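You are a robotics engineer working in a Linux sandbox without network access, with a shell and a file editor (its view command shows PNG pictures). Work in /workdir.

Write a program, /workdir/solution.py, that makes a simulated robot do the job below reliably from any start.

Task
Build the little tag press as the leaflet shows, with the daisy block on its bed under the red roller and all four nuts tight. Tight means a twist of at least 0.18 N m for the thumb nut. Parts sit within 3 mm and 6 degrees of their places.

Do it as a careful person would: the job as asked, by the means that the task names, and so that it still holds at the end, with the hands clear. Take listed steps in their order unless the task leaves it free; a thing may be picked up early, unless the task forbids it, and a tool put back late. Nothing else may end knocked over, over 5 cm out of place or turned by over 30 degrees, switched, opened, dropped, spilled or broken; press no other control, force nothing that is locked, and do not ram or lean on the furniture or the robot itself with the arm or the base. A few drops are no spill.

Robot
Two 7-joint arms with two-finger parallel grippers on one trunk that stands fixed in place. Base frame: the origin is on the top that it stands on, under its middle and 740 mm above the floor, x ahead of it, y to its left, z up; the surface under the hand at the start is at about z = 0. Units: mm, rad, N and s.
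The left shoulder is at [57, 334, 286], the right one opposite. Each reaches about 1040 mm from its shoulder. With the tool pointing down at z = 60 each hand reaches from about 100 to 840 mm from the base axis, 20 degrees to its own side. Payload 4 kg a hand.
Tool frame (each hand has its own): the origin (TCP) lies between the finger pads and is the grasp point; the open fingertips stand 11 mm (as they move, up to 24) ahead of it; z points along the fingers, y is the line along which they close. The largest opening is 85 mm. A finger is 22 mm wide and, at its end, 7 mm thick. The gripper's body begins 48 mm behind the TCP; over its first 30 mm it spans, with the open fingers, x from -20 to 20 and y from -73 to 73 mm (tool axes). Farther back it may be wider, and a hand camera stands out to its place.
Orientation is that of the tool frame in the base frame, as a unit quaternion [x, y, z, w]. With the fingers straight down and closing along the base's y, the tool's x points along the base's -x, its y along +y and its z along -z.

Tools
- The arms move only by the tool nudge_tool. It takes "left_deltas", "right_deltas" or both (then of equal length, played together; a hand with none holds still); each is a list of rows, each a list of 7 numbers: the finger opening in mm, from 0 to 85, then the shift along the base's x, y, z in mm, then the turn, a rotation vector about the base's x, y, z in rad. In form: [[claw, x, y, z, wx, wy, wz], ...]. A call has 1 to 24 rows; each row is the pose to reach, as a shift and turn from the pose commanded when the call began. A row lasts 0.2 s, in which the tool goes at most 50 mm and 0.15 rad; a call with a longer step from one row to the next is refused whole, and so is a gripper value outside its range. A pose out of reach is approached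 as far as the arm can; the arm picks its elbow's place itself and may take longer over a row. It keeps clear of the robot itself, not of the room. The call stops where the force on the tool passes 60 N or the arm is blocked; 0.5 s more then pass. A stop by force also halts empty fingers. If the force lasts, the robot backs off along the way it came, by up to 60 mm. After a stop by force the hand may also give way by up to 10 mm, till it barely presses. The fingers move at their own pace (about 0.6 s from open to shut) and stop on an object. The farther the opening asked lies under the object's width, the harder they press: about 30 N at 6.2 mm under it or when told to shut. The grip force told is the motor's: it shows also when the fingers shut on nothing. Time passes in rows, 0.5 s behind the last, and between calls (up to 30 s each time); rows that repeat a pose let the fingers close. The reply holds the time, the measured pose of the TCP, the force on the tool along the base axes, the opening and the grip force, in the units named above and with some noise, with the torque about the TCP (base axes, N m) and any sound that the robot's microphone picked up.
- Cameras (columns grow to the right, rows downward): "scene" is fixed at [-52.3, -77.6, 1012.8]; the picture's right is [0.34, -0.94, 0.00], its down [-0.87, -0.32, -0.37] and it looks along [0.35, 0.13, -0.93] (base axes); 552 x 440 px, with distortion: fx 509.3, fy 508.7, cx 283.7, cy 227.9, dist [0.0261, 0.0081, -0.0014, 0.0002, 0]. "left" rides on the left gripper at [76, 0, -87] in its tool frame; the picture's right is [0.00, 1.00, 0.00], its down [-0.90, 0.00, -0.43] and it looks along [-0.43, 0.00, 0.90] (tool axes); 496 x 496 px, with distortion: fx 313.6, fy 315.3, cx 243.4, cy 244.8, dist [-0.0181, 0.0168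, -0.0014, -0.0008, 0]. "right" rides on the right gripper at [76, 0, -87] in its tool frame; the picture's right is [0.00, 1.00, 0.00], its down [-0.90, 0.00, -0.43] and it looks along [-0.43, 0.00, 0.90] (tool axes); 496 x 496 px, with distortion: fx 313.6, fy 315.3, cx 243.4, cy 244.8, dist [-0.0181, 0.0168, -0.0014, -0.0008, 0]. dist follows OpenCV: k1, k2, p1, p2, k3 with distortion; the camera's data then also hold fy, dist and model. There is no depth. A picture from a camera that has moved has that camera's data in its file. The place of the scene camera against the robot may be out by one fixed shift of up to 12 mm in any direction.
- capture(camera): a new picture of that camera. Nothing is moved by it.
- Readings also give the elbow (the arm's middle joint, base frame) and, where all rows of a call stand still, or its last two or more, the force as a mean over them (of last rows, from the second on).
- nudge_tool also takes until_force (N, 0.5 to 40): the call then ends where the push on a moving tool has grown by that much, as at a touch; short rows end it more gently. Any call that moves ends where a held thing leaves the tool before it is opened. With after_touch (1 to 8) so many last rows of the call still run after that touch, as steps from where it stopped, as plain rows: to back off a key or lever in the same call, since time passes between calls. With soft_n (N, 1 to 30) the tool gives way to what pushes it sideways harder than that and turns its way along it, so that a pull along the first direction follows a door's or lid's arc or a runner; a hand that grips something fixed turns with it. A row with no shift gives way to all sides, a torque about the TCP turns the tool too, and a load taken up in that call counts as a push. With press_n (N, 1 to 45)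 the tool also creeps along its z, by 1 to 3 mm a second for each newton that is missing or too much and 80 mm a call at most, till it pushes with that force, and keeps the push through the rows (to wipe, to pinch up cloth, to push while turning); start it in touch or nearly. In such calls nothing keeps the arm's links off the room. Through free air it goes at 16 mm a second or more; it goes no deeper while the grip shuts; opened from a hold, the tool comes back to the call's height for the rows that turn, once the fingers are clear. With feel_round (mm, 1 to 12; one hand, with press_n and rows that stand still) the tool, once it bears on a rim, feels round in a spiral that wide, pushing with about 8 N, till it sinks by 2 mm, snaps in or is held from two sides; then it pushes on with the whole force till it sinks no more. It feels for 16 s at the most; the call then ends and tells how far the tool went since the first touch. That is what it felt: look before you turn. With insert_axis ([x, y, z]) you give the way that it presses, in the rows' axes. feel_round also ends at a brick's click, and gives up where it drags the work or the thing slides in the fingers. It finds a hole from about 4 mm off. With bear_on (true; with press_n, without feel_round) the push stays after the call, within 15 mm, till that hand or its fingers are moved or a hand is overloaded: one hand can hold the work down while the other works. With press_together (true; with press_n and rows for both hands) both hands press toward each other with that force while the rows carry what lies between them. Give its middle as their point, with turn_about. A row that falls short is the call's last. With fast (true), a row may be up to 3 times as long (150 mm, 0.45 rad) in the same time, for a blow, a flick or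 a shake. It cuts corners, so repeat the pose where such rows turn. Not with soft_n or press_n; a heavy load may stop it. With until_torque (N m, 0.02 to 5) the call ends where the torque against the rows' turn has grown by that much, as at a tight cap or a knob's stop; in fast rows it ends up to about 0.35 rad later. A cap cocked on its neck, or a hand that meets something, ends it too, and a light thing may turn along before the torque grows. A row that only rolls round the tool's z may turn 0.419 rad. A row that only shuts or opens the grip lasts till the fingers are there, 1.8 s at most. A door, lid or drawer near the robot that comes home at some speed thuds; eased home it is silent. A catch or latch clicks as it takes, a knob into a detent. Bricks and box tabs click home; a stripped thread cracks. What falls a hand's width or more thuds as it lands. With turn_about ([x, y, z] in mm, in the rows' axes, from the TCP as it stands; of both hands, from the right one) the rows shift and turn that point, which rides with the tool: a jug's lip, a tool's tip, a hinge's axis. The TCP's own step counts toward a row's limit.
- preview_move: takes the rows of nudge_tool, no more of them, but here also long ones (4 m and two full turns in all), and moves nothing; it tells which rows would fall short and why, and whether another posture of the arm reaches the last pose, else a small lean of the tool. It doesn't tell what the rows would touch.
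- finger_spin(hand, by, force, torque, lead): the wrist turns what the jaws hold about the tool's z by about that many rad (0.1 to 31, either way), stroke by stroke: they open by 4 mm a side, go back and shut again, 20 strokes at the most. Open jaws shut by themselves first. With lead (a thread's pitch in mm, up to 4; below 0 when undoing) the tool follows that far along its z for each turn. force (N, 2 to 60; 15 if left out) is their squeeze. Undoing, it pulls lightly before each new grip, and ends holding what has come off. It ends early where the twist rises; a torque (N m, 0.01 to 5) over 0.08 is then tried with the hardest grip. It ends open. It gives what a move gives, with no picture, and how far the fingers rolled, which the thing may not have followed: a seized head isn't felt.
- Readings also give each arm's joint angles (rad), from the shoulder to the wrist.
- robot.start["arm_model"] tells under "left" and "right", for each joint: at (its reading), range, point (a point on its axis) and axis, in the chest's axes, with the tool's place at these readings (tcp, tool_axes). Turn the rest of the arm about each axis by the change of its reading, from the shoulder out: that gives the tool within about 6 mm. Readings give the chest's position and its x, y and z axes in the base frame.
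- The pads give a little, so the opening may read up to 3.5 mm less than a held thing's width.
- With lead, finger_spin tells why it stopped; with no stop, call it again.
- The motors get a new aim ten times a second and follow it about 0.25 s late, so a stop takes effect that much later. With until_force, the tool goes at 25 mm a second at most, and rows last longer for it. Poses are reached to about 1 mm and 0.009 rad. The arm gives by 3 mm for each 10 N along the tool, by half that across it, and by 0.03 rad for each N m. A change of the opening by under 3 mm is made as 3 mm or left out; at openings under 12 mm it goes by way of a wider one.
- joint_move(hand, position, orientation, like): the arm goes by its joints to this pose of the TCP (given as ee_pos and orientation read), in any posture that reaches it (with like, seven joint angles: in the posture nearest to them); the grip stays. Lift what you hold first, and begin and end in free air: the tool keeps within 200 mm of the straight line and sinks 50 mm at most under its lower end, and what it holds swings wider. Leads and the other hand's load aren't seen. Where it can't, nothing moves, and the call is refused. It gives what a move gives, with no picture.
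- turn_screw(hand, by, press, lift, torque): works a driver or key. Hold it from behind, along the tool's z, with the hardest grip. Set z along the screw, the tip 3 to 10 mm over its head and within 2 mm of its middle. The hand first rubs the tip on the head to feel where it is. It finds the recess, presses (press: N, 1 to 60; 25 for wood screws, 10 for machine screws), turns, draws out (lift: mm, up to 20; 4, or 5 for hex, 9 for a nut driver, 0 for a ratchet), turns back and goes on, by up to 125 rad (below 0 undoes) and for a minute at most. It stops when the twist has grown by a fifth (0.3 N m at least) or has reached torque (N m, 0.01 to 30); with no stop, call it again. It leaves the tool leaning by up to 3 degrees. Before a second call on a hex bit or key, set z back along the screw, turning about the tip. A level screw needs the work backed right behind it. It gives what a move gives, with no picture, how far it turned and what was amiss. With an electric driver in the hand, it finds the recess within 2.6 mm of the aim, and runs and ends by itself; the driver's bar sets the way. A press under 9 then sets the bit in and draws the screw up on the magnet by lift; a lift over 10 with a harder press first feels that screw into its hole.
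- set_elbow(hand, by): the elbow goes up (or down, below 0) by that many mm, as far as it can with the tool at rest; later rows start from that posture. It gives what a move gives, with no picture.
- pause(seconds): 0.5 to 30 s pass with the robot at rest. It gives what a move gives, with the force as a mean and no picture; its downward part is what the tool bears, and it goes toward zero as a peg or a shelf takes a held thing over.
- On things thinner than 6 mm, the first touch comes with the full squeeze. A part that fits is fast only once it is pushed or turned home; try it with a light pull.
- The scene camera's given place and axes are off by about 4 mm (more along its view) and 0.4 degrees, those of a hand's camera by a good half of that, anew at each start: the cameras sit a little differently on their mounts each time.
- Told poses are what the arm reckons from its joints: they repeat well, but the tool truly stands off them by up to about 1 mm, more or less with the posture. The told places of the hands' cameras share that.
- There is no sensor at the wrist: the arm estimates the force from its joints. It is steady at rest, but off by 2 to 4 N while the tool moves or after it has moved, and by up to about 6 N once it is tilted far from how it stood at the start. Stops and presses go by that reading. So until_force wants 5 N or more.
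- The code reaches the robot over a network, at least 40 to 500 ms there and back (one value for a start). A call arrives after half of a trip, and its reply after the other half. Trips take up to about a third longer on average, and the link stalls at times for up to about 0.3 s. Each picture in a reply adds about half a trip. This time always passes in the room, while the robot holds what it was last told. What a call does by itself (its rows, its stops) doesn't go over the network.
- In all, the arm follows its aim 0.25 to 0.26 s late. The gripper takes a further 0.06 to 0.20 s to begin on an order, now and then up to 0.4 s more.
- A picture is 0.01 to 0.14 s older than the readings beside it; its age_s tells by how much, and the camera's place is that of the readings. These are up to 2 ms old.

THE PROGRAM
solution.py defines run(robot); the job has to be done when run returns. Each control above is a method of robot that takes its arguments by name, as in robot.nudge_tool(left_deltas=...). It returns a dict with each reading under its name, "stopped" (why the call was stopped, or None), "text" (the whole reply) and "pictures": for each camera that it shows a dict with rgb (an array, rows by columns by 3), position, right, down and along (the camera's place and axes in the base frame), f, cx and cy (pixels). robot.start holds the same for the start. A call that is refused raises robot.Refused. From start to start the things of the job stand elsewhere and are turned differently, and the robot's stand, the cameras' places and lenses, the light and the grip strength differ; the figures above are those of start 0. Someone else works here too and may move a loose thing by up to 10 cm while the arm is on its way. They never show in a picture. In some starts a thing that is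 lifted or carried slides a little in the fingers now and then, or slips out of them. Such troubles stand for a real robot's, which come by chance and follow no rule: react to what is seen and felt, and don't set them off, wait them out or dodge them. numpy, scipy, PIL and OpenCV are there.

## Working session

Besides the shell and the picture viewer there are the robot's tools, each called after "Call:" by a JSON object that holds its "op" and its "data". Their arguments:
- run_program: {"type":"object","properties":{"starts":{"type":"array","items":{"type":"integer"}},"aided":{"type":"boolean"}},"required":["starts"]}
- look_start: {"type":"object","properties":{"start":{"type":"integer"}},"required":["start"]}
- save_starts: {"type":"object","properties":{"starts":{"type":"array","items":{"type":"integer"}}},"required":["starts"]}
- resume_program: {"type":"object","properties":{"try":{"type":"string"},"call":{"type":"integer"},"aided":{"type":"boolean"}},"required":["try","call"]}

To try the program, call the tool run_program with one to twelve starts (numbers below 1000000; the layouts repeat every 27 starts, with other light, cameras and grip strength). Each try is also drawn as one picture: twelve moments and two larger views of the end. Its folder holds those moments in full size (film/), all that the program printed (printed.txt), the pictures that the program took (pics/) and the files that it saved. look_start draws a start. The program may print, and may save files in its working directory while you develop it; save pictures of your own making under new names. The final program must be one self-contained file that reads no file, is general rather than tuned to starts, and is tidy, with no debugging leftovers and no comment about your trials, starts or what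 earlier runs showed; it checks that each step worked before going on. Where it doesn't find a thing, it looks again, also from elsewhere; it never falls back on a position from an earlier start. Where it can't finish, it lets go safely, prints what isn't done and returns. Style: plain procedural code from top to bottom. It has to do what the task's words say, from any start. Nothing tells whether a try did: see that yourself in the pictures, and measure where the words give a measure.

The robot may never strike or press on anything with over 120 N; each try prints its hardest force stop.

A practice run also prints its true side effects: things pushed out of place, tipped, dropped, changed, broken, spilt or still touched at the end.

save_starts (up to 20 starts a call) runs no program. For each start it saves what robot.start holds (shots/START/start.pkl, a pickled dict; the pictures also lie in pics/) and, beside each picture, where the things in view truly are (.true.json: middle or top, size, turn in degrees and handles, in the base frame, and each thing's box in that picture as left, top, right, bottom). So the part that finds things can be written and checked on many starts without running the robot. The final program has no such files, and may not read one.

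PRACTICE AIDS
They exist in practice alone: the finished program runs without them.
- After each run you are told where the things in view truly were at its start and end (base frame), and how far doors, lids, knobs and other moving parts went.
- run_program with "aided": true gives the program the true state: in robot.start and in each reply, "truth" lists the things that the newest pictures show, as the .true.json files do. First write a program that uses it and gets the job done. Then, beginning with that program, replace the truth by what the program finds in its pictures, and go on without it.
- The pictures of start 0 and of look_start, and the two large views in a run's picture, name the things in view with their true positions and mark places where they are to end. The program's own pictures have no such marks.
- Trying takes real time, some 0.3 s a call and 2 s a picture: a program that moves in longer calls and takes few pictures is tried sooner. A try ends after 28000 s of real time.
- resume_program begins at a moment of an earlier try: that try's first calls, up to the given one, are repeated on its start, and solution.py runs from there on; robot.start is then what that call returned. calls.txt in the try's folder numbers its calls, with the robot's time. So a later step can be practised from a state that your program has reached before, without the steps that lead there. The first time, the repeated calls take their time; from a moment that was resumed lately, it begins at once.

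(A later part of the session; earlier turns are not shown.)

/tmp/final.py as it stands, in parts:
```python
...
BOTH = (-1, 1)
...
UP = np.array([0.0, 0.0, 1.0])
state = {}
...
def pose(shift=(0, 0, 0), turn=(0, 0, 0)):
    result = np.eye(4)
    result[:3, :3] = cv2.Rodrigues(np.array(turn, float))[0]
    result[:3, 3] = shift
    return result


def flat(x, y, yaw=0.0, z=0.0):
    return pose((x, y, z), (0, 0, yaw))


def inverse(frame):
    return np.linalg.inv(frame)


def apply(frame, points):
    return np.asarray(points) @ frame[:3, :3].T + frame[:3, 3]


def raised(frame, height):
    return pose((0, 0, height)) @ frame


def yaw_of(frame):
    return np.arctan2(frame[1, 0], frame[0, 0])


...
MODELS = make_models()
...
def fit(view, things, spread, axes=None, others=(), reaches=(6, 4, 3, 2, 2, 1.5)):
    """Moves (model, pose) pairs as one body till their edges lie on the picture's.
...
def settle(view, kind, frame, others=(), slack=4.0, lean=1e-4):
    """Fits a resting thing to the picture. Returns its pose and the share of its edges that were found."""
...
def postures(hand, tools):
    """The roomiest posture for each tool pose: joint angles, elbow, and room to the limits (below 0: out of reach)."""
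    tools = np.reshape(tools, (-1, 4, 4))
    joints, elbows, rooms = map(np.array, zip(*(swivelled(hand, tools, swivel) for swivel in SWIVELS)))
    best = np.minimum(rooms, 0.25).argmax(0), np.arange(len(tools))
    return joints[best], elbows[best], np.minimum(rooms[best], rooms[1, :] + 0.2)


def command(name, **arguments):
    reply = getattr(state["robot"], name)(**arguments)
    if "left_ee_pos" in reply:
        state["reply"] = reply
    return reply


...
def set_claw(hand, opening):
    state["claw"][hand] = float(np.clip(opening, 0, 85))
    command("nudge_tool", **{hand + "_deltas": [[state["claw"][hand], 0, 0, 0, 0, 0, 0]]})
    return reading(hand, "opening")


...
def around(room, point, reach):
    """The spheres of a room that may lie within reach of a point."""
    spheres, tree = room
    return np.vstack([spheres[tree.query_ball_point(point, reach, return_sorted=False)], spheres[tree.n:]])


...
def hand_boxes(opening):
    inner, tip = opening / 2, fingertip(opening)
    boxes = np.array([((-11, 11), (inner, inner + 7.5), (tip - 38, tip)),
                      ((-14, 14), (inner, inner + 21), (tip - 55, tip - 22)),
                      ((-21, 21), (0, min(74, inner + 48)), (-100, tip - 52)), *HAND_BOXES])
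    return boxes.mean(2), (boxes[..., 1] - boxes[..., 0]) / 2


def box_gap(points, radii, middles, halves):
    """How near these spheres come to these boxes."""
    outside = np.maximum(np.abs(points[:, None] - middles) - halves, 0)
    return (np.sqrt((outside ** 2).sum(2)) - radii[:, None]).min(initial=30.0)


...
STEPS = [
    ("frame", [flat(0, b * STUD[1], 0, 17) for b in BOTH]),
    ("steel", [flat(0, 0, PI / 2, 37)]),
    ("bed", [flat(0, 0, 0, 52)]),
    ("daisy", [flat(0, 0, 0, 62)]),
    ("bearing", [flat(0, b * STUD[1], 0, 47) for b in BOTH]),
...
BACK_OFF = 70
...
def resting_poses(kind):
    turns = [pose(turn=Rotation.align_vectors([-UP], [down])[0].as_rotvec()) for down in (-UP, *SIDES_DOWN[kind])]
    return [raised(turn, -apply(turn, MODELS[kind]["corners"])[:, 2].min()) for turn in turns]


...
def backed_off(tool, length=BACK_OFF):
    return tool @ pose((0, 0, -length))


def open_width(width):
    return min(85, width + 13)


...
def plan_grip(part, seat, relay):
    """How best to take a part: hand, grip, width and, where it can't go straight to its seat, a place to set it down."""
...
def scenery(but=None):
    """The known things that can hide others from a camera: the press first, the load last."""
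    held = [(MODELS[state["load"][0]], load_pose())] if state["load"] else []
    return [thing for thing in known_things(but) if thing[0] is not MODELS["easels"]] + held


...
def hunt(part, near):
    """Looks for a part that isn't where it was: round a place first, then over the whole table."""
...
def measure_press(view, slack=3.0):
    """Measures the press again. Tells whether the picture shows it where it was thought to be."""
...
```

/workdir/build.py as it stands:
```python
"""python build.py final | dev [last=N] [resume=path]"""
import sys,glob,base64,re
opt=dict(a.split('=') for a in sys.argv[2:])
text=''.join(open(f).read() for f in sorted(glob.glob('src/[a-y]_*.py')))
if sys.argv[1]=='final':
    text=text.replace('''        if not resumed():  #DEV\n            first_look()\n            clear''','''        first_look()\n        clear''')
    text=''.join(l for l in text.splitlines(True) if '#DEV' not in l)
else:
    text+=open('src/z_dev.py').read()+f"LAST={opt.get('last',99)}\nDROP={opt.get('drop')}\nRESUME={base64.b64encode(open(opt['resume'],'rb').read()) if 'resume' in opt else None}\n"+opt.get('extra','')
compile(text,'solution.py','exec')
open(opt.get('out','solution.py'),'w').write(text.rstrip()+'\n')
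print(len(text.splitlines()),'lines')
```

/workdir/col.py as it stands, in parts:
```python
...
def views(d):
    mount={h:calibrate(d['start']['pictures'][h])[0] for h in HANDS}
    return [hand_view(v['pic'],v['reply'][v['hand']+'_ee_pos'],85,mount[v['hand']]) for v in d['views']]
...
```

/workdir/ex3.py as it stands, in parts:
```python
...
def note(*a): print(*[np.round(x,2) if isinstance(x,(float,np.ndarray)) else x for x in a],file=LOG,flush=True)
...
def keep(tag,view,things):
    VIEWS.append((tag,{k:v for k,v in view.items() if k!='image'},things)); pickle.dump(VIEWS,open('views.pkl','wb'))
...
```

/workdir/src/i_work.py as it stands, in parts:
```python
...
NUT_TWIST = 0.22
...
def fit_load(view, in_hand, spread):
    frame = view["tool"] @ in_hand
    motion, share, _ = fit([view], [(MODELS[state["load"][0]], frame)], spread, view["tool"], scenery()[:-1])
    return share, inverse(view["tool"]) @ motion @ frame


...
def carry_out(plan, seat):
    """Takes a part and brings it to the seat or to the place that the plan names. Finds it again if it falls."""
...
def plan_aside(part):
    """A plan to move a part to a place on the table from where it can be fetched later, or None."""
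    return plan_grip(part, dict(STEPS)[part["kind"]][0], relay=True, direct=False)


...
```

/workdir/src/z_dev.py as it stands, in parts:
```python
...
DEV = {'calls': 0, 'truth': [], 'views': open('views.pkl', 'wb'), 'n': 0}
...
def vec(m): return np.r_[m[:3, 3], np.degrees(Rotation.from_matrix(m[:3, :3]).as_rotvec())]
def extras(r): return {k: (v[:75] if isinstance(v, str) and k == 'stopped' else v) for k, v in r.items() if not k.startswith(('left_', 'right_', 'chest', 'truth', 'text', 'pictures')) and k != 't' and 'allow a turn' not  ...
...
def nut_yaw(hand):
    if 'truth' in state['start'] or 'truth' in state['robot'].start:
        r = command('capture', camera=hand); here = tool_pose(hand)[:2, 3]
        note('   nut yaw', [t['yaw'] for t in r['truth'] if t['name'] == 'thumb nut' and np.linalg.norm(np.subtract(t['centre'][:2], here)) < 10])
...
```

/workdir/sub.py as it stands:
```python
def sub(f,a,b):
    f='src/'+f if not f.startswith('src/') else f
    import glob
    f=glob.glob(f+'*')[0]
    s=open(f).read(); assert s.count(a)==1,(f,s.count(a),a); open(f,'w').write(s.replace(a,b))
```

```bash
cd /workdir && cat sub.py lint.py kl.py && python - <<'E'
from sub import sub
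sub('c_','''def calibrate(view):''','''def best_fit(views, things, starts, spread, axes, others, enough=1.0):
    """Fits from several starts, given as motions along the axes, since near edges can be taken for each other.

    Returns the best share of edges found, and the motion that gives it.
    """
    fits = []
    for start in starts:
        start = axes @ start @ inverse(axes)
        motion, share, count = fit(views, [(shape, start @ frame) for shape, frame in things], spread, axes, others)
        fits.append((share * min(1, count / 25), motion @ start))
        if fits[-1][0] > enough:
            break
    return max(fits, key=lambda entry: entry[0])


def calibrate(view):''')
sub('f_','''LINK_RADIUS = 52
''','''LINK_RADIUS = 52

# The columns under the shoulders, as spheres, with the margin that the robot keeps from them for open fingers.
COLUMNS = np.array([(60, a * 330, z, 59) for a in BOTH for z in range(0, 330, 20)], float)
''')
sub('f_','''    spheres = np.vstack([around(room, apply(tool, (0, 0, -160)), 225), upper_arm])
    local = (spheres[:, :3] - tool[:3, 3]) @ tool[:3, :3]
    local[:, 1] = np.abs(local[:, 1])
    near = np.all(np.abs(local - (20, 0, -160)) < (110, 105, 220) + spheres[:, 3:], axis=1)
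    gap = box_gap(local[near], spheres[near, 3], *hand_boxes(opening))
''','''    spheres = np.vstack([around(room, apply(tool, (0, 0, -160)), 225), upper_arm])
    gripper = [half[:3] for half in hand_boxes(85)]
    gap = min(hand_gap(tool, spheres, hand_boxes(opening)), hand_gap(tool, COLUMNS, gripper))
''')
sub('f_','''def lowest(tools, opening):''','''def hand_gap(tool, spheres, boxes):
    local = (spheres[:, :3] - tool[:3, 3]) @ tool[:3, :3]
    local[:, 1] = np.abs(local[:, 1])
    near = np.all(np.abs(local - (20, 0, -160)) < (110, 105, 220) + spheres[:, 3:], axis=1)
    return box_gap(local[near], spheres[near, 3], *boxes)


def lowest(tools, opening):''')
sub('g_','''    tools = np.array([tool, *(backed_off(tool, length) for length in (15, 40, BACK_OFF)), raised(tool, 30)])
    gaps = []
    for each, elbow, opening in zip(tools, postures(hand, tools)[1], [open_width(width)] * 4 + [width]):''','''    tools = np.array([*(backed_off(tool, length) for length in (0, 15, 40, BACK_OFF)), tool, raised(tool, 30)])
    gaps = []
    for each, elbow, opening in zip(tools, postures(hand, tools)[1], [open_width(width)] * 4 + [width] * 2):''')
sub('g_','''        local = apply(inverse(grip), cloud)
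        local[:, 1] = np.abs(local[:, 1])
        if box_gap(local, np.zeros(len(local)), *(half[2:] for half in hand_boxes(width))) > 4:''','''        if hand_gap(grip, body, [half[2:] for half in hand_boxes(width)]) > 4:''')
sub('g_','''    cloud = MODELS[kind]["cloud"]
    for (closing''','''    body = np.pad(MODELS[kind]["cloud"], ((0, 0), (0, 1)))
    for (closing''')
sub('g_','''        turn = np.column_stack([side, np.cross(turn[:, 2], side), turn[:, 2]])
''','''        turn = np.column_stack([side, np.cross(turn[:, 2], side), turn[:, 2]])
    elif kind == "bar" and turn[2, 2] < 0:
        turn = turn * (1, -1, -1)
''')
sub('g_','''"""A fitted pose without the spin that a round part can't show, and exactly at rest where it nearly is."""''','''"""A fitted pose without the turns that a symmetric part can't show, and exactly at rest where it nearly is."""''')
sub('g_','''    """Whether a part stands as it is to sit in the press, on the table or the rollers' rest."""
    heights = [rest[2, 3] for rest in resting_poses(part["kind"], True) if rest[2, 2] > 0.99]
    return part["pose"][2, 2] > 0.9999 and min(abs(part["pose"][2, 3] - height) for height in heights) < 0.3
''','''    """Whether a part stands as it is to sit in the press."""
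    return part["pose"][2, 2] > np.cos(0.03)
''')
sub('h_','''    frame, share = max((settle(view, kind, guess, others, 3) for guess in guesses), key=lambda entry: entry[1])
    frame, share = settle(view, kind, frame, others, 1.5)
''','''    frame, share = max((settle(view, kind, guess, others, 3) for guess in guesses), key=lambda entry: entry[1])
    middle = pose(apply(frame, MODELS[kind]["middle"]), yaw_of(frame) * UP)
    guesses = [middle @ start @ inverse(middle) @ frame for start in LEVEL_STARTS]
    frame, share = max((settle(view, kind, guess, others, 1.5) for guess in guesses), key=lambda entry: entry[1])
    frame, share = settle(view, kind, frame, others, 1.5)
''')
sub('h_','''SURE = 0.31
''','''SURE = 0.31
LEVEL_STARTS = [flat(x, y, yaw) for x, y, yaw in itertools.product((0, -3.5, 3.5), (0, -3.5, 3.5), (0, -0.04, 0.04))]
''')
sub('h_','''    others, fits = scenery()[len(things):], []
    for x, y, yaw in itertools.product((0, -4, 4), (0, -4, 4), (0, -0.04, 0.04)):
        start = state["press"] @ flat(x, y, yaw) @ inverse(state["press"])
        motion, share, _ = fit(views, [(shape, start @ frame) for shape, frame in things], spread, others=others)
        fits.append((share, motion @ start @ state["press"]))
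        if share > 0.5:
            break
    share, frame = max(fits, key=lambda entry: entry[0])
    note("press", vec(inverse(state["press"]) @ frame), share, len(fits))  #DEV
''','''    share, motion = best_fit(views, things, LEVEL_STARTS, spread, state["press"], scenery()[len(things):], 0.6)
    frame = motion @ state["press"]
    note("press", vec(inverse(state["press"]) @ frame), share)  #DEV
    keep("press", views[0], [("base", frame)])  #DEV
''')
sub('h_','''                    measure_press(close)
''','''                    measure_press(close)
                    guesses = [*guesses, *(state["press"] @ seat for seat in dict(STEPS)[kind])]
''')
sub('i_','''def fit_load(view, in_hand, spread):
    frame = view["tool"] @ in_hand
    motion, share, _ = fit([view], [(MODELS[state["load"][0]], frame)], spread, view["tool"], scenery()[:-1])
    return share, inverse(view["tool"]) @ motion @ frame
''','''def fit_load(view, in_hand, spread, starts=(pose(),)):
    thing = MODELS[state["load"][0]], view["tool"] @ in_hand
    share, motion = best_fit([view], [thing], starts, spread, view["tool"], scenery()[:-1])
    return share, inverse(view["tool"]) @ motion @ thing[1]
''')
sub('i_','''    share, in_hand = fit_load(view, in_hand, (1.5, 0.5, 0.05, 0.01, 0.003, 0.02))
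''','''    share, in_hand = fit_load(view, in_hand, (1.5, 0.5, 0.05, 0.01, 0.003, 0.02), [flat(x, 0) for x in (0, -2, 2)])
''')
sub('i_','''    slides = [pose((x, 0, z), turn * Y) for x in (0, -5, 5) for z in (0, 5, 11, 18) for turn in (0, -0.15, 0.15)]
    loose = max((fit_load(view, slide @ seen, (3, 0.5, 3, 0.01, 0.1, 0.02)) for slide in slides[:1 if firm[0] > 0.75 else None]),
                key=lambda entry: entry[0])
''','''    slides = [pose((x, 0, z), turn * Y) for x in (0, -5, 5) for z in (0, 5, 11, 18) for turn in (0, -0.15, 0.15)]
    loose = fit_load(view, seen, (3, 0.5, 3, 0.01, 0.1, 0.02), slides[:1] if firm[0] > 0.75 else slides)
''')
sub('i_','''loose[0] > firm[0] + 0.05''','''loose[0] > firm[0] + 0.11''')
sub('i_','''        hunt(part, part["pose"][:3, 3])
        return False''','''        hunt(part, plan["from"][:3, 3])
        return False''')
sub('i_','''    hunt(part, place[:3, 3])
    part["failed"] = failed''','''    hunt(part, place[:3, 3], [place])
    part["failed"] = failed''')
sub('i_','''    fits = []
    for height in (0, 5) if kind == "nut" else (0,):
        place = raised(state["press"] @ seat, height)
        spread = (1, 1, 1, 0.02, 0.02, 1e-4 if kind == "nut" else 0.02)
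        motion, share, count = fit([view], [(MODELS[kind], place)], spread, place, scenery(part))
        fits.append((share * min(1, count / 25), motion @ place))
    share, frame = max(fits, key=lambda entry: entry[0])
''','''    place, starts, spread = state["press"] @ seat, [pose()], (1, 1, 1, 0.02, 0.02, 0.02)
    if kind == "nut":
        starts, spread = [pose(z * UP) for z in (0, 2.5, 5)], (0.1, 0.1, 1, 0.02, 0.02, 1e-4)
    elif kind == "bed":
        starts, spread = [flat(x, 0) for x in (0, -2, 2, -4, 4)], (1, 1, 0.3, 0.002, 0.002, 0.02)
    share, motion = best_fit([view], [(MODELS[kind], place)], starts, spread, place, scenery(part))
    frame = motion @ place
''')
sub('i_','''    return in_line and upright and np.linalg.norm(shift[:2]) < 2 and -3 < shift[2] < (8 if kind == "nut" else 2.6)''',
'''    centred = np.linalg.norm(shift[:2]) < (1.8 if kind == "bed" else 2.2)
    return in_line and upright and centred and -3 < shift[2] < (8 if kind == "nut" else 2.6)''')
sub('i_','''        if part["pose"] is not None and not plan_grip(part, None, in_the_way=earlier) and (plan := plan_aside(part)):
            carry_out(plan, dict(STEPS)[part["kind"]][0])
''','''        for _ in range(6):
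            if part["pose"] is None or plan_grip(part, None, in_the_way=earlier) or not (plan := plan_aside(part)):
                break
            carry_out(plan, dict(STEPS)[part["kind"]][0])
''')
sub('i_','''    for _ in range(2):
        set_claw(hand, 0)
        command("nudge_tool", **{hand + "_deltas": [[0, 0, 0, 0, 0, 0, -0.05 * k] for k in range(1, 7)]})
        set_claw(hand, 34)
        command("nudge_tool", **{hand + "_deltas": [[34, 0, 0, 0, 0, 0, 0.1 * k] for k in range(1, 4)]})
        nut_yaw(hand)  #DEV
    reply = command("finger_spin", hand=hand, by=3, force=15, torque=NUT_TWIST)
    note("check", extras(reply))  #DEV
    nut_yaw(hand)  #DEV
''','''    wring(hand)
    reply = command("finger_spin", hand=hand, by=3, force=15, torque=NUT_TWIST)
    note("check", extras(reply))  #DEV
    nut_yaw(hand)  #DEV
    wring(hand)
''')
sub('i_','''def spin_down(hand):''','''def wring(hand):
    """Turns the nut between the fingers as far as the pads take it along. Shutting on it can turn it back a little."""
    set_claw(hand, 0)
    command("nudge_tool", **{hand + "_deltas": [[0, 0, 0, 0, 0, 0, -0.05 * k] for k in range(1, 7)]})
    set_claw(hand, 34)
    command("nudge_tool", **{hand + "_deltas": [[34, 0, 0, 0, 0, 0, 0.1 * k] for k in range(1, 4)]})
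    nut_yaw(hand)  #DEV


def spin_down(hand):''')
E
python build.py final out=/tmp/final.py && python lint.py /tmp/final.py | tail -30
```

```text
def sub(f,a,b):
    f='src/'+f if not f.startswith('src/') else f
    import glob
    f=glob.glob(f+'*')[0]
    s=open(f).read(); assert s.count(a)==1,(f,s.count(a),a); open(f,'w').write(s.replace(a,b))
import ast,sys,builtins,symtable,collections
src=open(sys.argv[1] if len(sys.argv)>1 else 'solution.py').read()
top=symtable.symtable(src,'s','exec');defined={s.get_name() for s in top.get_symbols() if s.is_assigned() or s.is_imported()}|set(dir(builtins))
used=collections.Counter(n.id for n in ast.walk(ast.parse(src)) if isinstance(n,ast.Name) and isinstance(n.ctx,ast.Load))
def walk(t):
    for s in t.get_symbols():
        if s.is_global() and s.is_referenced() and s.get_name() not in defined: print('undefined',s.get_name(),'in',t.get_name())
        if t.get_type()=='function' and s.is_local() and not s.is_referenced() and not s.is_parameter() and s.get_name()!='_' and not any(s.get_name() in [x.get_name() for x in c.get_symbols()] for c in t.get_children()): print('unused local',s.get_name(),t.get_name())
    for c in t.get_children(): walk(c)
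walk(top)
print('unused:',[s.get_name() for s in top.get_symbols() if (s.is_assigned() or s.is_imported()) and not used[s.get_name()]])
print('long:',[i+1 for i,l in enumerate(src.splitlines()) if len(l)>120][:40])
from rv import *
import ds
def load_kit(i):
    s=pickle.load(open(f'v/kit{i}.pkl','rb'));s['fixed']=[(MODELS[k],f) for k,f in s['fixed']];state.clear();state.update(s);state['reply']={}
def kit_views(i):
    d=ds.load(i)
    V=[{**hand_view(v['pic'],v['reply'][v['hand']+'_ee_pos'],v['reply'][v['hand']+'_opening'],state['mount'][v['hand']]),'hand':v['hand']} for v in d['views']]
    T=[(ds.KIND[t['name']],flat(*t['centre'][:2],np.radians(t['yaw']+90*(ds.KIND[t['name']] in ON_REST)),t['centre'][2]*(ds.KIND[t['name']] in ON_REST))) for t in d['all'] if t['name'] in ds.KIND]
    return V,T
1920 lines
unused local rest edge
unused local cap ring
unused local petal make_models
unused local reach fit
unused local moved fit
unused local view fit
unused local centred sightings
unused local turn between
unused local shift between
unused local attitude between
unused local held tallest_loose_part
unused local root clearance
unused local room seat_choices
unused local shape relay_places
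unused local heights seating_costs
unused local more plan_grip
unused local middle confirm
unused local twins identify
unused local middle hunt
unused local share gauge_load
unused local seen_share gauge_load
unused local kind lift_out
unused local room lift_out
unused local here put_away
unused: []
long: [581, 627, 644, 655, 663, 808, 813, 879, 934, 978, 994, 1007, 1138, 1268, 1481, 1487, 1678, 1804, 1872]
```

```bash
cd /workdir && export OMP_NUM_THREADS=1 OPENBLAS_NUM_THREADS=1 && (timeout 570 python pl.py q 21 0 2 3 4 5 6 7 8 9 10 11 12 > /tmp/pa.txt 2>&1 &) ; timeout 570 python pl.py q 1 13 14 15 16 17 18 19 22 24 25 > /tmp/pb.txt 2>&1; sleep 8; cat /tmp/pa.txt /tmp/pb.txt
```

```text
21
   bar r [ 643. -192.] cost 10.3 tilt 0 gap 1.6 room 1.08 0s park 53:430 to 33:430 carry 19:189
   bar NO PLAN [array([ 158., -257.])]
   relays fra0 dai10 bea10
0
   relays ste20 nut20
2
   relays fra45 bed0 dai20 rub35 pre0 bar10
3
   relays fra10 dai20 rub35 bar10 nut20
4
   pressure r [175. 258.] cost 8.6 tilt 0 gap 1.2 room 1.06 0s  to 13:205 carry 10:206
   bar r [170. -41.] cost 11.4 tilt 0 gap 1.6 room 0.22 0s  to 20:205 carry 12:189
   relays dai0
5
   aside bearing [140.  51.] [410. 140.]
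   nut l [122. -66.] cost 9.8 tilt 0 gap 0.5 room 0.52 0s  to 14:206 carry 21:190
   relays fra35
6
   relays fra0 bea0 pre0 bar0
7
   relays dai45 pre10
8
   daisy l [ 196. -325.] cost 10.0 tilt 0 gap 0.4 room 0.56 0s  to 24:205 carry 24:206
   bar r [174. 329.] cost 9.8 tilt 0 gap 1.9 room 0.57 0s park 31:430 to 67:430 carry 14:189
1
   steel l [850. 268.] cost 51.0 tilt 45 gap 2.0 room 0.28 1s  to 24:253 relay 13:96[710. 380.]
   rubber l [911. 300.] cost 57.0 tilt 27 gap 1.5 room 0.25 3s  to 17:222 relay 14:96[710. 360.]
   relays fra55 ste45 bed0 rub27 nut0 nut0
13
   relays pre10 nut10 nut20
14
   relays
15
   bar l [465. 315.] cost 8.8 tilt 0 gap 1.1 room 0.53 0s  to 11:205 carry 9:189
   relays fra55 fra45 bea0 rub10 pre20 nut20 nut20
16
   relays ste10 rub20 bar35
17
   relays fra20 pre20
18
   relays fra35 nut10
19
   relays ste10 rub20 pre20
22
   relays ste20 dai0 rub45 nut0 nut0
24
   relays bar10 nut20
25
   relays fra0 bar20 nut10
```

```bash
cd /workdir; wc -l src/*.py; cat /tmp/pa.txt | tail -30
```

```text
Run 017 (aided log; 2,5,7,8,10,11,13,14,16,17,21,26): 10/12; 16 = bed misfit 3 mm along X (rim spacing local minimum) + regrip on lips; 21 = robot's own body check (10 mm round OPEN gripper vs arm bases) + no retry in clear_round_press.
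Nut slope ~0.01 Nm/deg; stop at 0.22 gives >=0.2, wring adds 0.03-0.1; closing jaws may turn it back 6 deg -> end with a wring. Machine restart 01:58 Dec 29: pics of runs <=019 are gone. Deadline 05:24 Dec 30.
    85 src/a_head.py
   145 src/b_shapes.py
   227 src/c_camera.py
   265 src/d_find.py
   130 src/e_arm.py
   195 src/f_room.py
   250 src/g_grips.py
   270 src/h_search.py
   390 src/i_work.py
    73 src/z_dev.py
  2030 total
0
   relays ste20 nut20
2
   relays fra45 bed0 dai20 rub35 pre0 bar10
3
   relays fra10 dai20 rub35 bar10 nut20
4
   pressure r [175. 258.] cost 8.6 tilt 0 gap 1.2 room 1.06 0s  to 13:205 carry 10:206
   bar r [170. -41.] cost 11.4 tilt 0 gap 1.6 room 0.22 0s  to 20:205 carry 12:189
   relays dai0
5
   aside bearing [140.  51.] [410. 140.]
   nut l [122. -66.] cost 9.8 tilt 0 gap 0.5 room 0.52 0s  to 14:206 carry 21:190
   relays fra35
6
   relays fra0 bea0 pre0 bar0
7
   relays dai45 pre10
8
   daisy l [ 196. -325.] cost 10.0 tilt 0 gap 0.4 room 0.56 0s  to 24:205 carry 24:206
   bar r [174. 329.] cost 9.8 tilt 0 gap 1.9 room 0.57 0s park 31:430 to 67:430 carry 14:189
   relays ste20 bea0 nut20 nut20
9
   relays dai10 pre10 pre10
10
   relays bea10 pre20 nut20
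11
   relays
12
   relays bar20 bar10 nut20 nut10
```

```bash
cd /workdir; cat src/a_head.py src/b_shapes.py src/e_arm.py
```

```text
"""Builds the tag press step by step, as its leaflet shows.

Every part is a small solid model. The hand cameras find the parts by colour and then measure them by
fitting the models' edges to the picture: on the table, in the fingers and on the press.
Poses are 4 x 4 matrices in the base frame, in mm and rad.
"""
import contextlib
import functools
import heapq
import itertools

import cv2
import numpy as np
from scipy.ndimage import gaussian_filter, map_coordinates, maximum_filter
from scipy.sparse import csr_matrix
from scipy.sparse.csgraph import dijkstra
from scipy.spatial import cKDTree
from scipy.spatial.transform import Rotation

PI = np.pi
BOTH = (-1, 1)
HANDS = ("left", "right")
UP = np.array([0.0, 0.0, 1.0])

state = {}


class Unfinished(Exception):
    """The job can't go on."""


class Slipped(Exception):
    """The fingers have lost their load."""


# ---------------------------------------------------------------- poses

def pose(shift=(0, 0, 0), turn=(0, 0, 0)):
    result = np.eye(4)
    result[:3, :3] = cv2.Rodrigues(np.array(turn, float))[0]
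    result[:3, 3] = shift
    return result


def flat(x, y, yaw=0.0, z=0.0):
    return pose((x, y, z), (0, 0, yaw))


def inverse(frame):
    return np.linalg.inv(frame)


def apply(frame, points):
    return np.asarray(points) @ frame[:3, :3].T + frame[:3, 3]


def raised(frame, height):
    return pose((0, 0, height)) @ frame


def yaw_of(frame):
    return np.arctan2(frame[1, 0], frame[0, 0])


def turn_between(start, end):
    return Rotation.from_matrix(end[:3, :3] @ start[:3, :3].T).as_rotvec()


def distance(one, other):
    return np.linalg.norm(one[:3, 3] - other[:3, 3])


def unit(vectors):
    return vectors / (np.linalg.norm(vectors, axis=-1, keepdims=True) + 1e-12)


def wrap(angle):
    return (angle + PI) % (2 * PI) - PI


def pointing_down(x, y, z, yaw):
    """A tool pose with the fingers straight down; the camera looks toward the direction yaw."""
    return flat(x, y, yaw, z) @ pose(turn=(0, PI, 0))


# ---------------------------------------------------------------- solid models
# A piece is (convex solids, edge samples). A solid is (planes, corners). An edge sample is a row of: point,
# tangent, the normals of the two faces that meet there, and a radius if it stands for the outline of a rod.

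def lifted(points, axis, height):
    return np.insert(np.atleast_2d(points).astype(float), axis, height, axis=1)


def edge(start, end, normal, other_normal, gap, radius=0.0):
    start, end = np.ravel(start), np.ravel(end)
    count = max(1, round(np.linalg.norm(end - start) / gap))
    rest = [*unit(end - start), *normal, *other_normal, radius]
    return [[*(start + (k + 0.5) / count * (end - start)), *rest] for k in range(count)]


def prism(corners, axis, span, gap=2.0):
    corners = np.array(corners, float)
    sides = unit(np.roll(corners, -1, 0) - corners)[:, ::-1] * (1, -1)
    sides *= np.sign(((corners - corners.mean(0)) * sides).sum(1))[:, None]
    normals, cap = lifted(sides, axis, 0), np.eye(3)[axis]
    low, high = lifted(corners, axis, min(span)), lifted(corners, axis, max(span))
    planes = np.vstack([np.c_[normals, (sides * corners).sum(1)], [*cap, max(span)], [*-cap, -min(span)]])
    samples = []
    for k in range(len(corners)):
        samples += edge(high[k - 1], high[k], normals[k - 1], cap, gap)
        samples += edge(low[k - 1], low[k], normals[k - 1], -cap, gap)
        samples += edge(low[k], high[k], normals[k], normals[k - 1], gap)
    return [(planes, np.vstack([low, high]))], samples


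def box(xs, ys, zs, gap=2.0):
    return prism([(xs[0], ys[0]), (xs[1], ys[0]), (xs[1], ys[1]), (xs[0], ys[1])], 2, zs, gap)


def circle(count):
    angles = np.arange(count) * 2 * PI / count
    return np.c_[np.cos(angles), np.sin(angles)]


def ring(middle, radius, axis, height, facing=1, rim=False):
    """A circle on a face: the mouth of a hole, or the rim of a rod."""
    spokes = circle(max(12, round(3.5 * radius)))
    cap = np.eye(3)[axis] * facing
    rows = zip(lifted(middle + radius * spokes, axis, height), lifted(spokes[:, ::-1] * (-1, 1), axis, 0),
               lifted(spokes, axis, 0))
    return [], [[*point, *tangent, *(spoke if rim else cap), *cap, 0] for point, tangent, spoke in rows]


def rod(middle, radius, axis, span, gap=2.0, rims=True):
    solids, _ = prism(middle + radius * circle(12), axis, span, 1e3)
    low, high = sorted(span)
    samples = []
    for side, height in zip(BOTH, (low, high)):
        samples += edge(lifted(middle, axis, low), lifted(middle, axis, high), [0] * 3, [0] * 3, gap, side * radius)
        samples += ring(middle, radius, axis, height, side, True)[1] if rims else []
    return solids, samples


def surface(solids, gap):
    """Points spread over the faces of these solids."""
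    points = []
    for _, corners in solids:
        low, high = np.split(corners, 2)
        outline = np.vstack([np.linspace(start, end, int(np.linalg.norm(end - start) / gap) + 1, endpoint=False)
                             for start, end in zip(low, np.roll(low, -1, 0))])
        centre, rise = low.mean(0), high[0] - low[0]
        points += [outline + part * rise for part in np.linspace(0, 1, int(np.linalg.norm(rise) / gap) + 2)]
        for part in np.arange(1, 0, -gap / np.linalg.norm(outline - centre, axis=1).max())[1:]:
            points += [centre + part * (outline - centre), centre + part * (outline - centre) + rise]
    points = np.vstack(points)
    return points[np.unique(np.round(points / (0.7 * gap)), axis=0, return_index=True)[1]]


def model(pieces, gap=6.0):
    """Joins pieces, leaving out the edges that lie inside or flush with another piece."""
    solids = [solid for piece in pieces for solid in piece[0]]
    edges = np.array([row for piece in pieces for row in piece[1]])
    points, first, second = edges[:, :3], edges[:, 6:9], edges[:, 9:12]
    cosine = (first * second).sum(1, keepdims=True)
    covered = np.zeros(len(edges), bool)
    for one, other in ((first, second), (second, first)):
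        probes = points + 0.1 * one - 0.1 * (other - cosine * one)
        for planes, _ in solids:
            covered |= np.all(probes @ planes[:, :3].T < planes[:, 3] - 1e-6, axis=1) & (edges[:, 12] == 0)
    corners = np.vstack([corners for _, corners in solids])
    middle = (corners.min(0) + corners.max(0)) / 2
    return {"solids": solids, "edges": edges[~covered], "corners": corners, "middle": middle,
            "half": corners.max(0) - middle, "radius": np.linalg.norm(corners - middle, axis=1).max(),
            "cloud": surface(solids, gap)}


def guide_block(height, web):
    """A block whose flanges slide over a side frame; web is what the axle's notch leaves of its middle."""
    pieces = [box((-5.5, 5.5), (-11, 11), web)]
    for a in BOTH:
        pieces.append(box((a * 5.5, a * 10.5), (-11, 11), (0, height)))
        pieces += [box((a * 10.5, a * 15), (b * 8.7, b * 11), (0, height)) for b in BOTH]
    return model(pieces)


def make_models():
    """Each part has its origin under its middle as it stands upright; the rollers' origin is on their axis."""
    base = [box((-99.7, 99.7), (-69.7, 69.7), (0, 16), 4)]
    frame = [box((-5.6, 5.6), (-8, 8), (0, 15))]
    bar = [box((-37, 37), (-8, 8), (0, 10))]
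    bed = [box((-80, 80), (-28, 28), (0, 10), 3)]
    rubber = [rod((0, 0), 16, 0, (-37.5, 37.5)), rod((0, 0), 5, 0, (-64, 64), 3, False)]
    for a in BOTH:
        base.append(box((a * 56.4, a * 67.7), (-30.6, 30.6), (16, 52), 3))
        for b in BOTH:
            base += [box((a * 56.4, a * 67.7), (b * 30.6, b * 34), (16, 58), 3),
                     rod((a * STUD[0], b * STUD[1]), 2.9, 2, (16, 136.5), 3, False),
                     ring((a * STUD[0], b * STUD[1]), 2, 2, STUD_TOP)]
        frame += [prism([(a * 37, 0), (a * 37, 100), (a * 12.8, 100), (a * 11.2, 97), (a * 11.2, 0)], 1, (-8, 8)),
                  prism([(a * 11.2, 0), (a * 11.2, 30), (a * 7.8, 30), (a * 5.6, 27.8), (a * 5.6, 0)], 1, (-8, 8)),
                  box((-19.5, 19.5), (a * 8, a * 14), (0, 3.5)), ring((a * STUD[0], 0), 3.65, 2, 100)]
        bar += [ring((a * STUD[0], 0), 3.8, 2, 10), ring((a * STUD[0], 0), 3.8, 2, 0, -1)]
        bed += [box((a * 25.8, a * 28.5), (-22.4, 22.4), (10, 14)), box((-25.8, 25.8), (a * 19.9, a * 22.4), (10, 14))]
        rubber.append(rod((0, 0), 14, 0, (a * 64, a * 80)))
    petal = np.array([(4, 0), (7.4, 3.5), (11.8, 3.5), (15.4, 0), (11.8, -3.5), (7.4, -3.5)])
    petals = [prism(petal @ [[c, s], [-s, c]], 2, (15, 17.5), 4) for c, s in circle(6)]
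    return {
        "base": model(base, 9), "frame": model(frame), "bar": model(bar), "bed": model(bed), "rubber": model(rubber),
        "steel": model([rod((0, 0), 14.7, 0, (-36.5, 36.5)), rod((0, 0), 7.5, 0, (-40, 40)),
                        rod((0, 0), 4.8, 0, (-58, 58), 1.5)]),
        "daisy": model([box((-25, 25), (-19, 19), (0, 15))] + petals),
        "bearing": guide_block(50.5, (0, 44.5)),
        "pressure": guide_block(18.7, (4, 18.7)),
        "nut": model([rod((0, 0), 12.85, 2, (5, 15)), rod((0, 0), 8, 2, (0, 5)),
                      ring((0, 0), 3.1, 2, 15), ring((0, 0), 3.1, 2, 0, -1)]),
        "rest": model([box((-35, 35), (-60, 60), (0, 8), 4)], 9),
        "leaflet": model([prism([(0, 2), (2.5, 0), (152.5, 261), (150, 263)], 1, (-210, 210), 8)], 16),
        "easels": model([prism([(10, 0), (150, 245), (200, 0)], 1, (-210, 210), 1e3),
                         prism([(225, 0), (255, 275), (300, 275), (460, 0)], 1, (-340, 340), 1e3)], 25),
        "stand": model([rod((0, 0), 50, 2, (0, 90), 1e3), box((-110, 80), (-28, 28), (90, 115), 1e3),
                        prism([(-25, 115), (22, 115), (-160, 800), (-207, 800)], 1, (-22, 22), 1e3),
                        *(rod((60, a * 330), 49, 2, (0, 335), 1e3) for a in BOTH)], 16),
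    }


STUD = (27.0, 50.0)
STUD_TOP = 138.0
MODELS = make_models()


# ---------------------------------------------------------------- the arms

UPPER_ARM, FOREARM, WRIST = 420.8, 314.4, 309.5
SIDE = {"left": 1, "right": -1}
SWIVELS = (0.3, 0.0, 0.6, -0.3)


def shoulder(hand):
    point = state["start"]["arm_model"][hand]["point"]
    return np.add(state["start"]["chest position"], (point[0][0], point[0][1], point[1][2]))


def euler_angles(matrices):
    return [np.arctan2(matrices[:, 1, 2], matrices[:, 0, 2]), np.arccos(np.clip(matrices[:, 2, 2], -1, 1)),
            np.arctan2(matrices[:, 2, 1], -matrices[:, 2, 0])]


def swivelled(hand, tools, swivel):
    """For tool poses with the elbow swung outward by swivel: joint angles, elbow, and room to the joints' limits."""
    side, root = SIDE[hand], shoulder(hand)
    lines = tools[:, :3, 3] - WRIST * tools[:, :3, 2] - root
    span = np.linalg.norm(lines, axis=1, keepdims=True)
    length, lines = np.clip(span, 150, UPPER_ARM + FOREARM - 1), unit(lines)
    along = (UPPER_ARM ** 2 - FOREARM ** 2 + length ** 2) / (2 * length)
    upward = unit(UP - lines[:, 2:] * lines)
    outward = np.cos(swivel) * upward + np.sin(swivel) * side * np.cross(upward, lines)
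    upper = (along * lines + np.sqrt(UPPER_ARM ** 2 - along ** 2) * outward) / UPPER_ARM
    lower = (length * lines - UPPER_ARM * upper) / FOREARM
    hinge = unit(np.cross(upper, lower))
    first = euler_angles(np.stack([np.cross(hinge, upper), hinge, upper], 2))
    last = euler_angles(np.stack([np.cross(hinge, lower), hinge, lower], 1) @ tools[:, :3, :3] * (-1, -1, 1))
    bend = np.arccos(np.clip((upper * lower).sum(1), -1, 1))
    joints = np.column_stack([*first, bend, *last]) * (-side, 1, side, 1, side, 1, side)
    low, high = np.transpose(state["start"]["arm_model"][hand]["range"])
    stretch = (UPPER_ARM + FOREARM - 8 - span[:, 0]) / 100
    return joints, root + UPPER_ARM * upper, np.minimum(np.minimum(joints - low, high - joints).min(1), stretch)


def postures(hand, tools):
    """The roomiest posture for each tool pose: joint angles, elbow, and room to the limits (below 0: out of reach)."""
    tools = np.reshape(tools, (-1, 4, 4))
    joints, elbows, rooms = map(np.array, zip(*(swivelled(hand, tools, swivel) for swivel in SWIVELS)))
    best = np.minimum(rooms, 0.25).argmax(0), np.arange(len(tools))
    return joints[best], elbows[best], np.minimum(rooms[best], rooms[1, :] + 0.2)


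def command(name, **arguments):
    reply = getattr(state["robot"], name)(**arguments)
    if "left_ee_pos" in reply:
        state["reply"] = reply
        if state["load"] and ("left the tool" in str(reply["stopped"]) or reading(state["hand"], "opening") < 8):
            raise Slipped
    return reply


def reading(hand, name):
    return state["reply"][f"{hand}_{name}"]


def tool_pose(hand):
    return pose(reading(hand, "ee_pos"), Rotation.from_quat(reading(hand, "orientation")).as_rotvec())


def look(hand):
    picture = command("capture", camera=hand)["pictures"][hand]
    return {**hand_view(picture, reading(hand, "ee_pos"), reading(hand, "opening"), state["mount"][hand]), "hand": hand}


def swing_to(hand, tool):
    """Goes by the joints to a pose high in free air. Tells whether the tool came there."""
    try:
        command("joint_move", hand=hand, position=tool[:3, 3].tolist(), like=postures(hand, tool)[0][0].tolist(),
                orientation=Rotation.from_matrix(tool[:3, :3]).as_quat().tolist())
    except state["robot"].Refused:
        return False
    return distance(tool_pose(hand), tool) < 15


def between(start, end, parts):
    """Poses at these parts of the straight way from start to end."""
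    turn, shift, attitude = turn_between(start, end), end[:3, 3] - start[:3, 3], pose(-start[:3, 3]) @ start
    return [pose(start[:3, 3] + shift * part, turn * part) @ attitude for part in parts]


def as_rows(start, poses, claw):
    return [[float(claw), *(goal[:3, 3] - start[:3, 3]).tolist(), *turn_between(start, goal).tolist()] for goal in poses]


def in_steps(poses, step, turn):
    """Evenly spaced poses along these corners, at most step mm and turn rad apart."""
    spans = [max(distance(a, b) / step, np.linalg.norm(turn_between(a, b)) / turn, 1e-6) for a, b in zip(poses, poses[1:])]
    marks = np.interp(np.linspace(0, sum(spans), int(sum(spans)) + 2)[1:], np.cumsum([0, *spans]), range(len(poses)))
    legs = np.minimum(marks.astype(int), len(spans) - 1)
    return [between(poses[leg], poses[leg + 1], [mark - leg])[0] for leg, mark in zip(legs, marks)]


def move(hand, goals, step=40.0, **options):
    """Goes through these poses in straight lines. Tells whether the tool came to the last one."""
    poses = [tool_pose(hand)]
    poses += in_steps([*poses, *goals], step, 0.125)
    while len(poses) > 1:
        count = 1 + sum(1 for _ in itertools.takewhile(
            lambda tool: np.linalg.norm(turn_between(poses[0], tool)) < 1.6, poses[2:24]))
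        rows = as_rows(poses[0], poses[1:count + 1] + [poses[count]], state["claw"][hand])
        reply = command("nudge_tool", **{hand + "_deltas": rows}, **options)
        poses = poses[count:]
        off = inverse(poses[0]) @ tool_pose(hand)
        if reply["stopped"] or distance(off, pose()) > 5 or np.linalg.norm(turn_between(off, pose())) > 0.06:
            note("move ends", extras(reply), vec(off))  #DEV
            return False
        if not options and step > 30:
            raise_elbow(hand)
    return True


def raise_elbow(hand):
    """Brings the elbow, which sinks as the tool turns, back to the height that the plans count on."""
    sunk = postures(hand, tool_pose(hand))[1][0, 2] - reading(hand, "elbow")[2]
    if sunk > 45:
        before = tool_pose(hand), np.array(reading(hand, "elbow")), state["reply"]["t"]  #DEV
        command("set_elbow", hand=hand, by=float(sunk))
        note("elbow up", sunk, np.array(reading(hand, "elbow")) - before[1], vec(inverse(before[0]) @ tool_pose(hand)), state["reply"]["t"] - before[2])  #DEV


def set_claw(hand, opening):
    state["claw"][hand] = float(np.clip(opening, 0, 85))
    command("nudge_tool", **{hand + "_deltas": [[state["claw"][hand], 0, 0, 0, 0, 0, 0]]})
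    return reading(hand, "opening")
```

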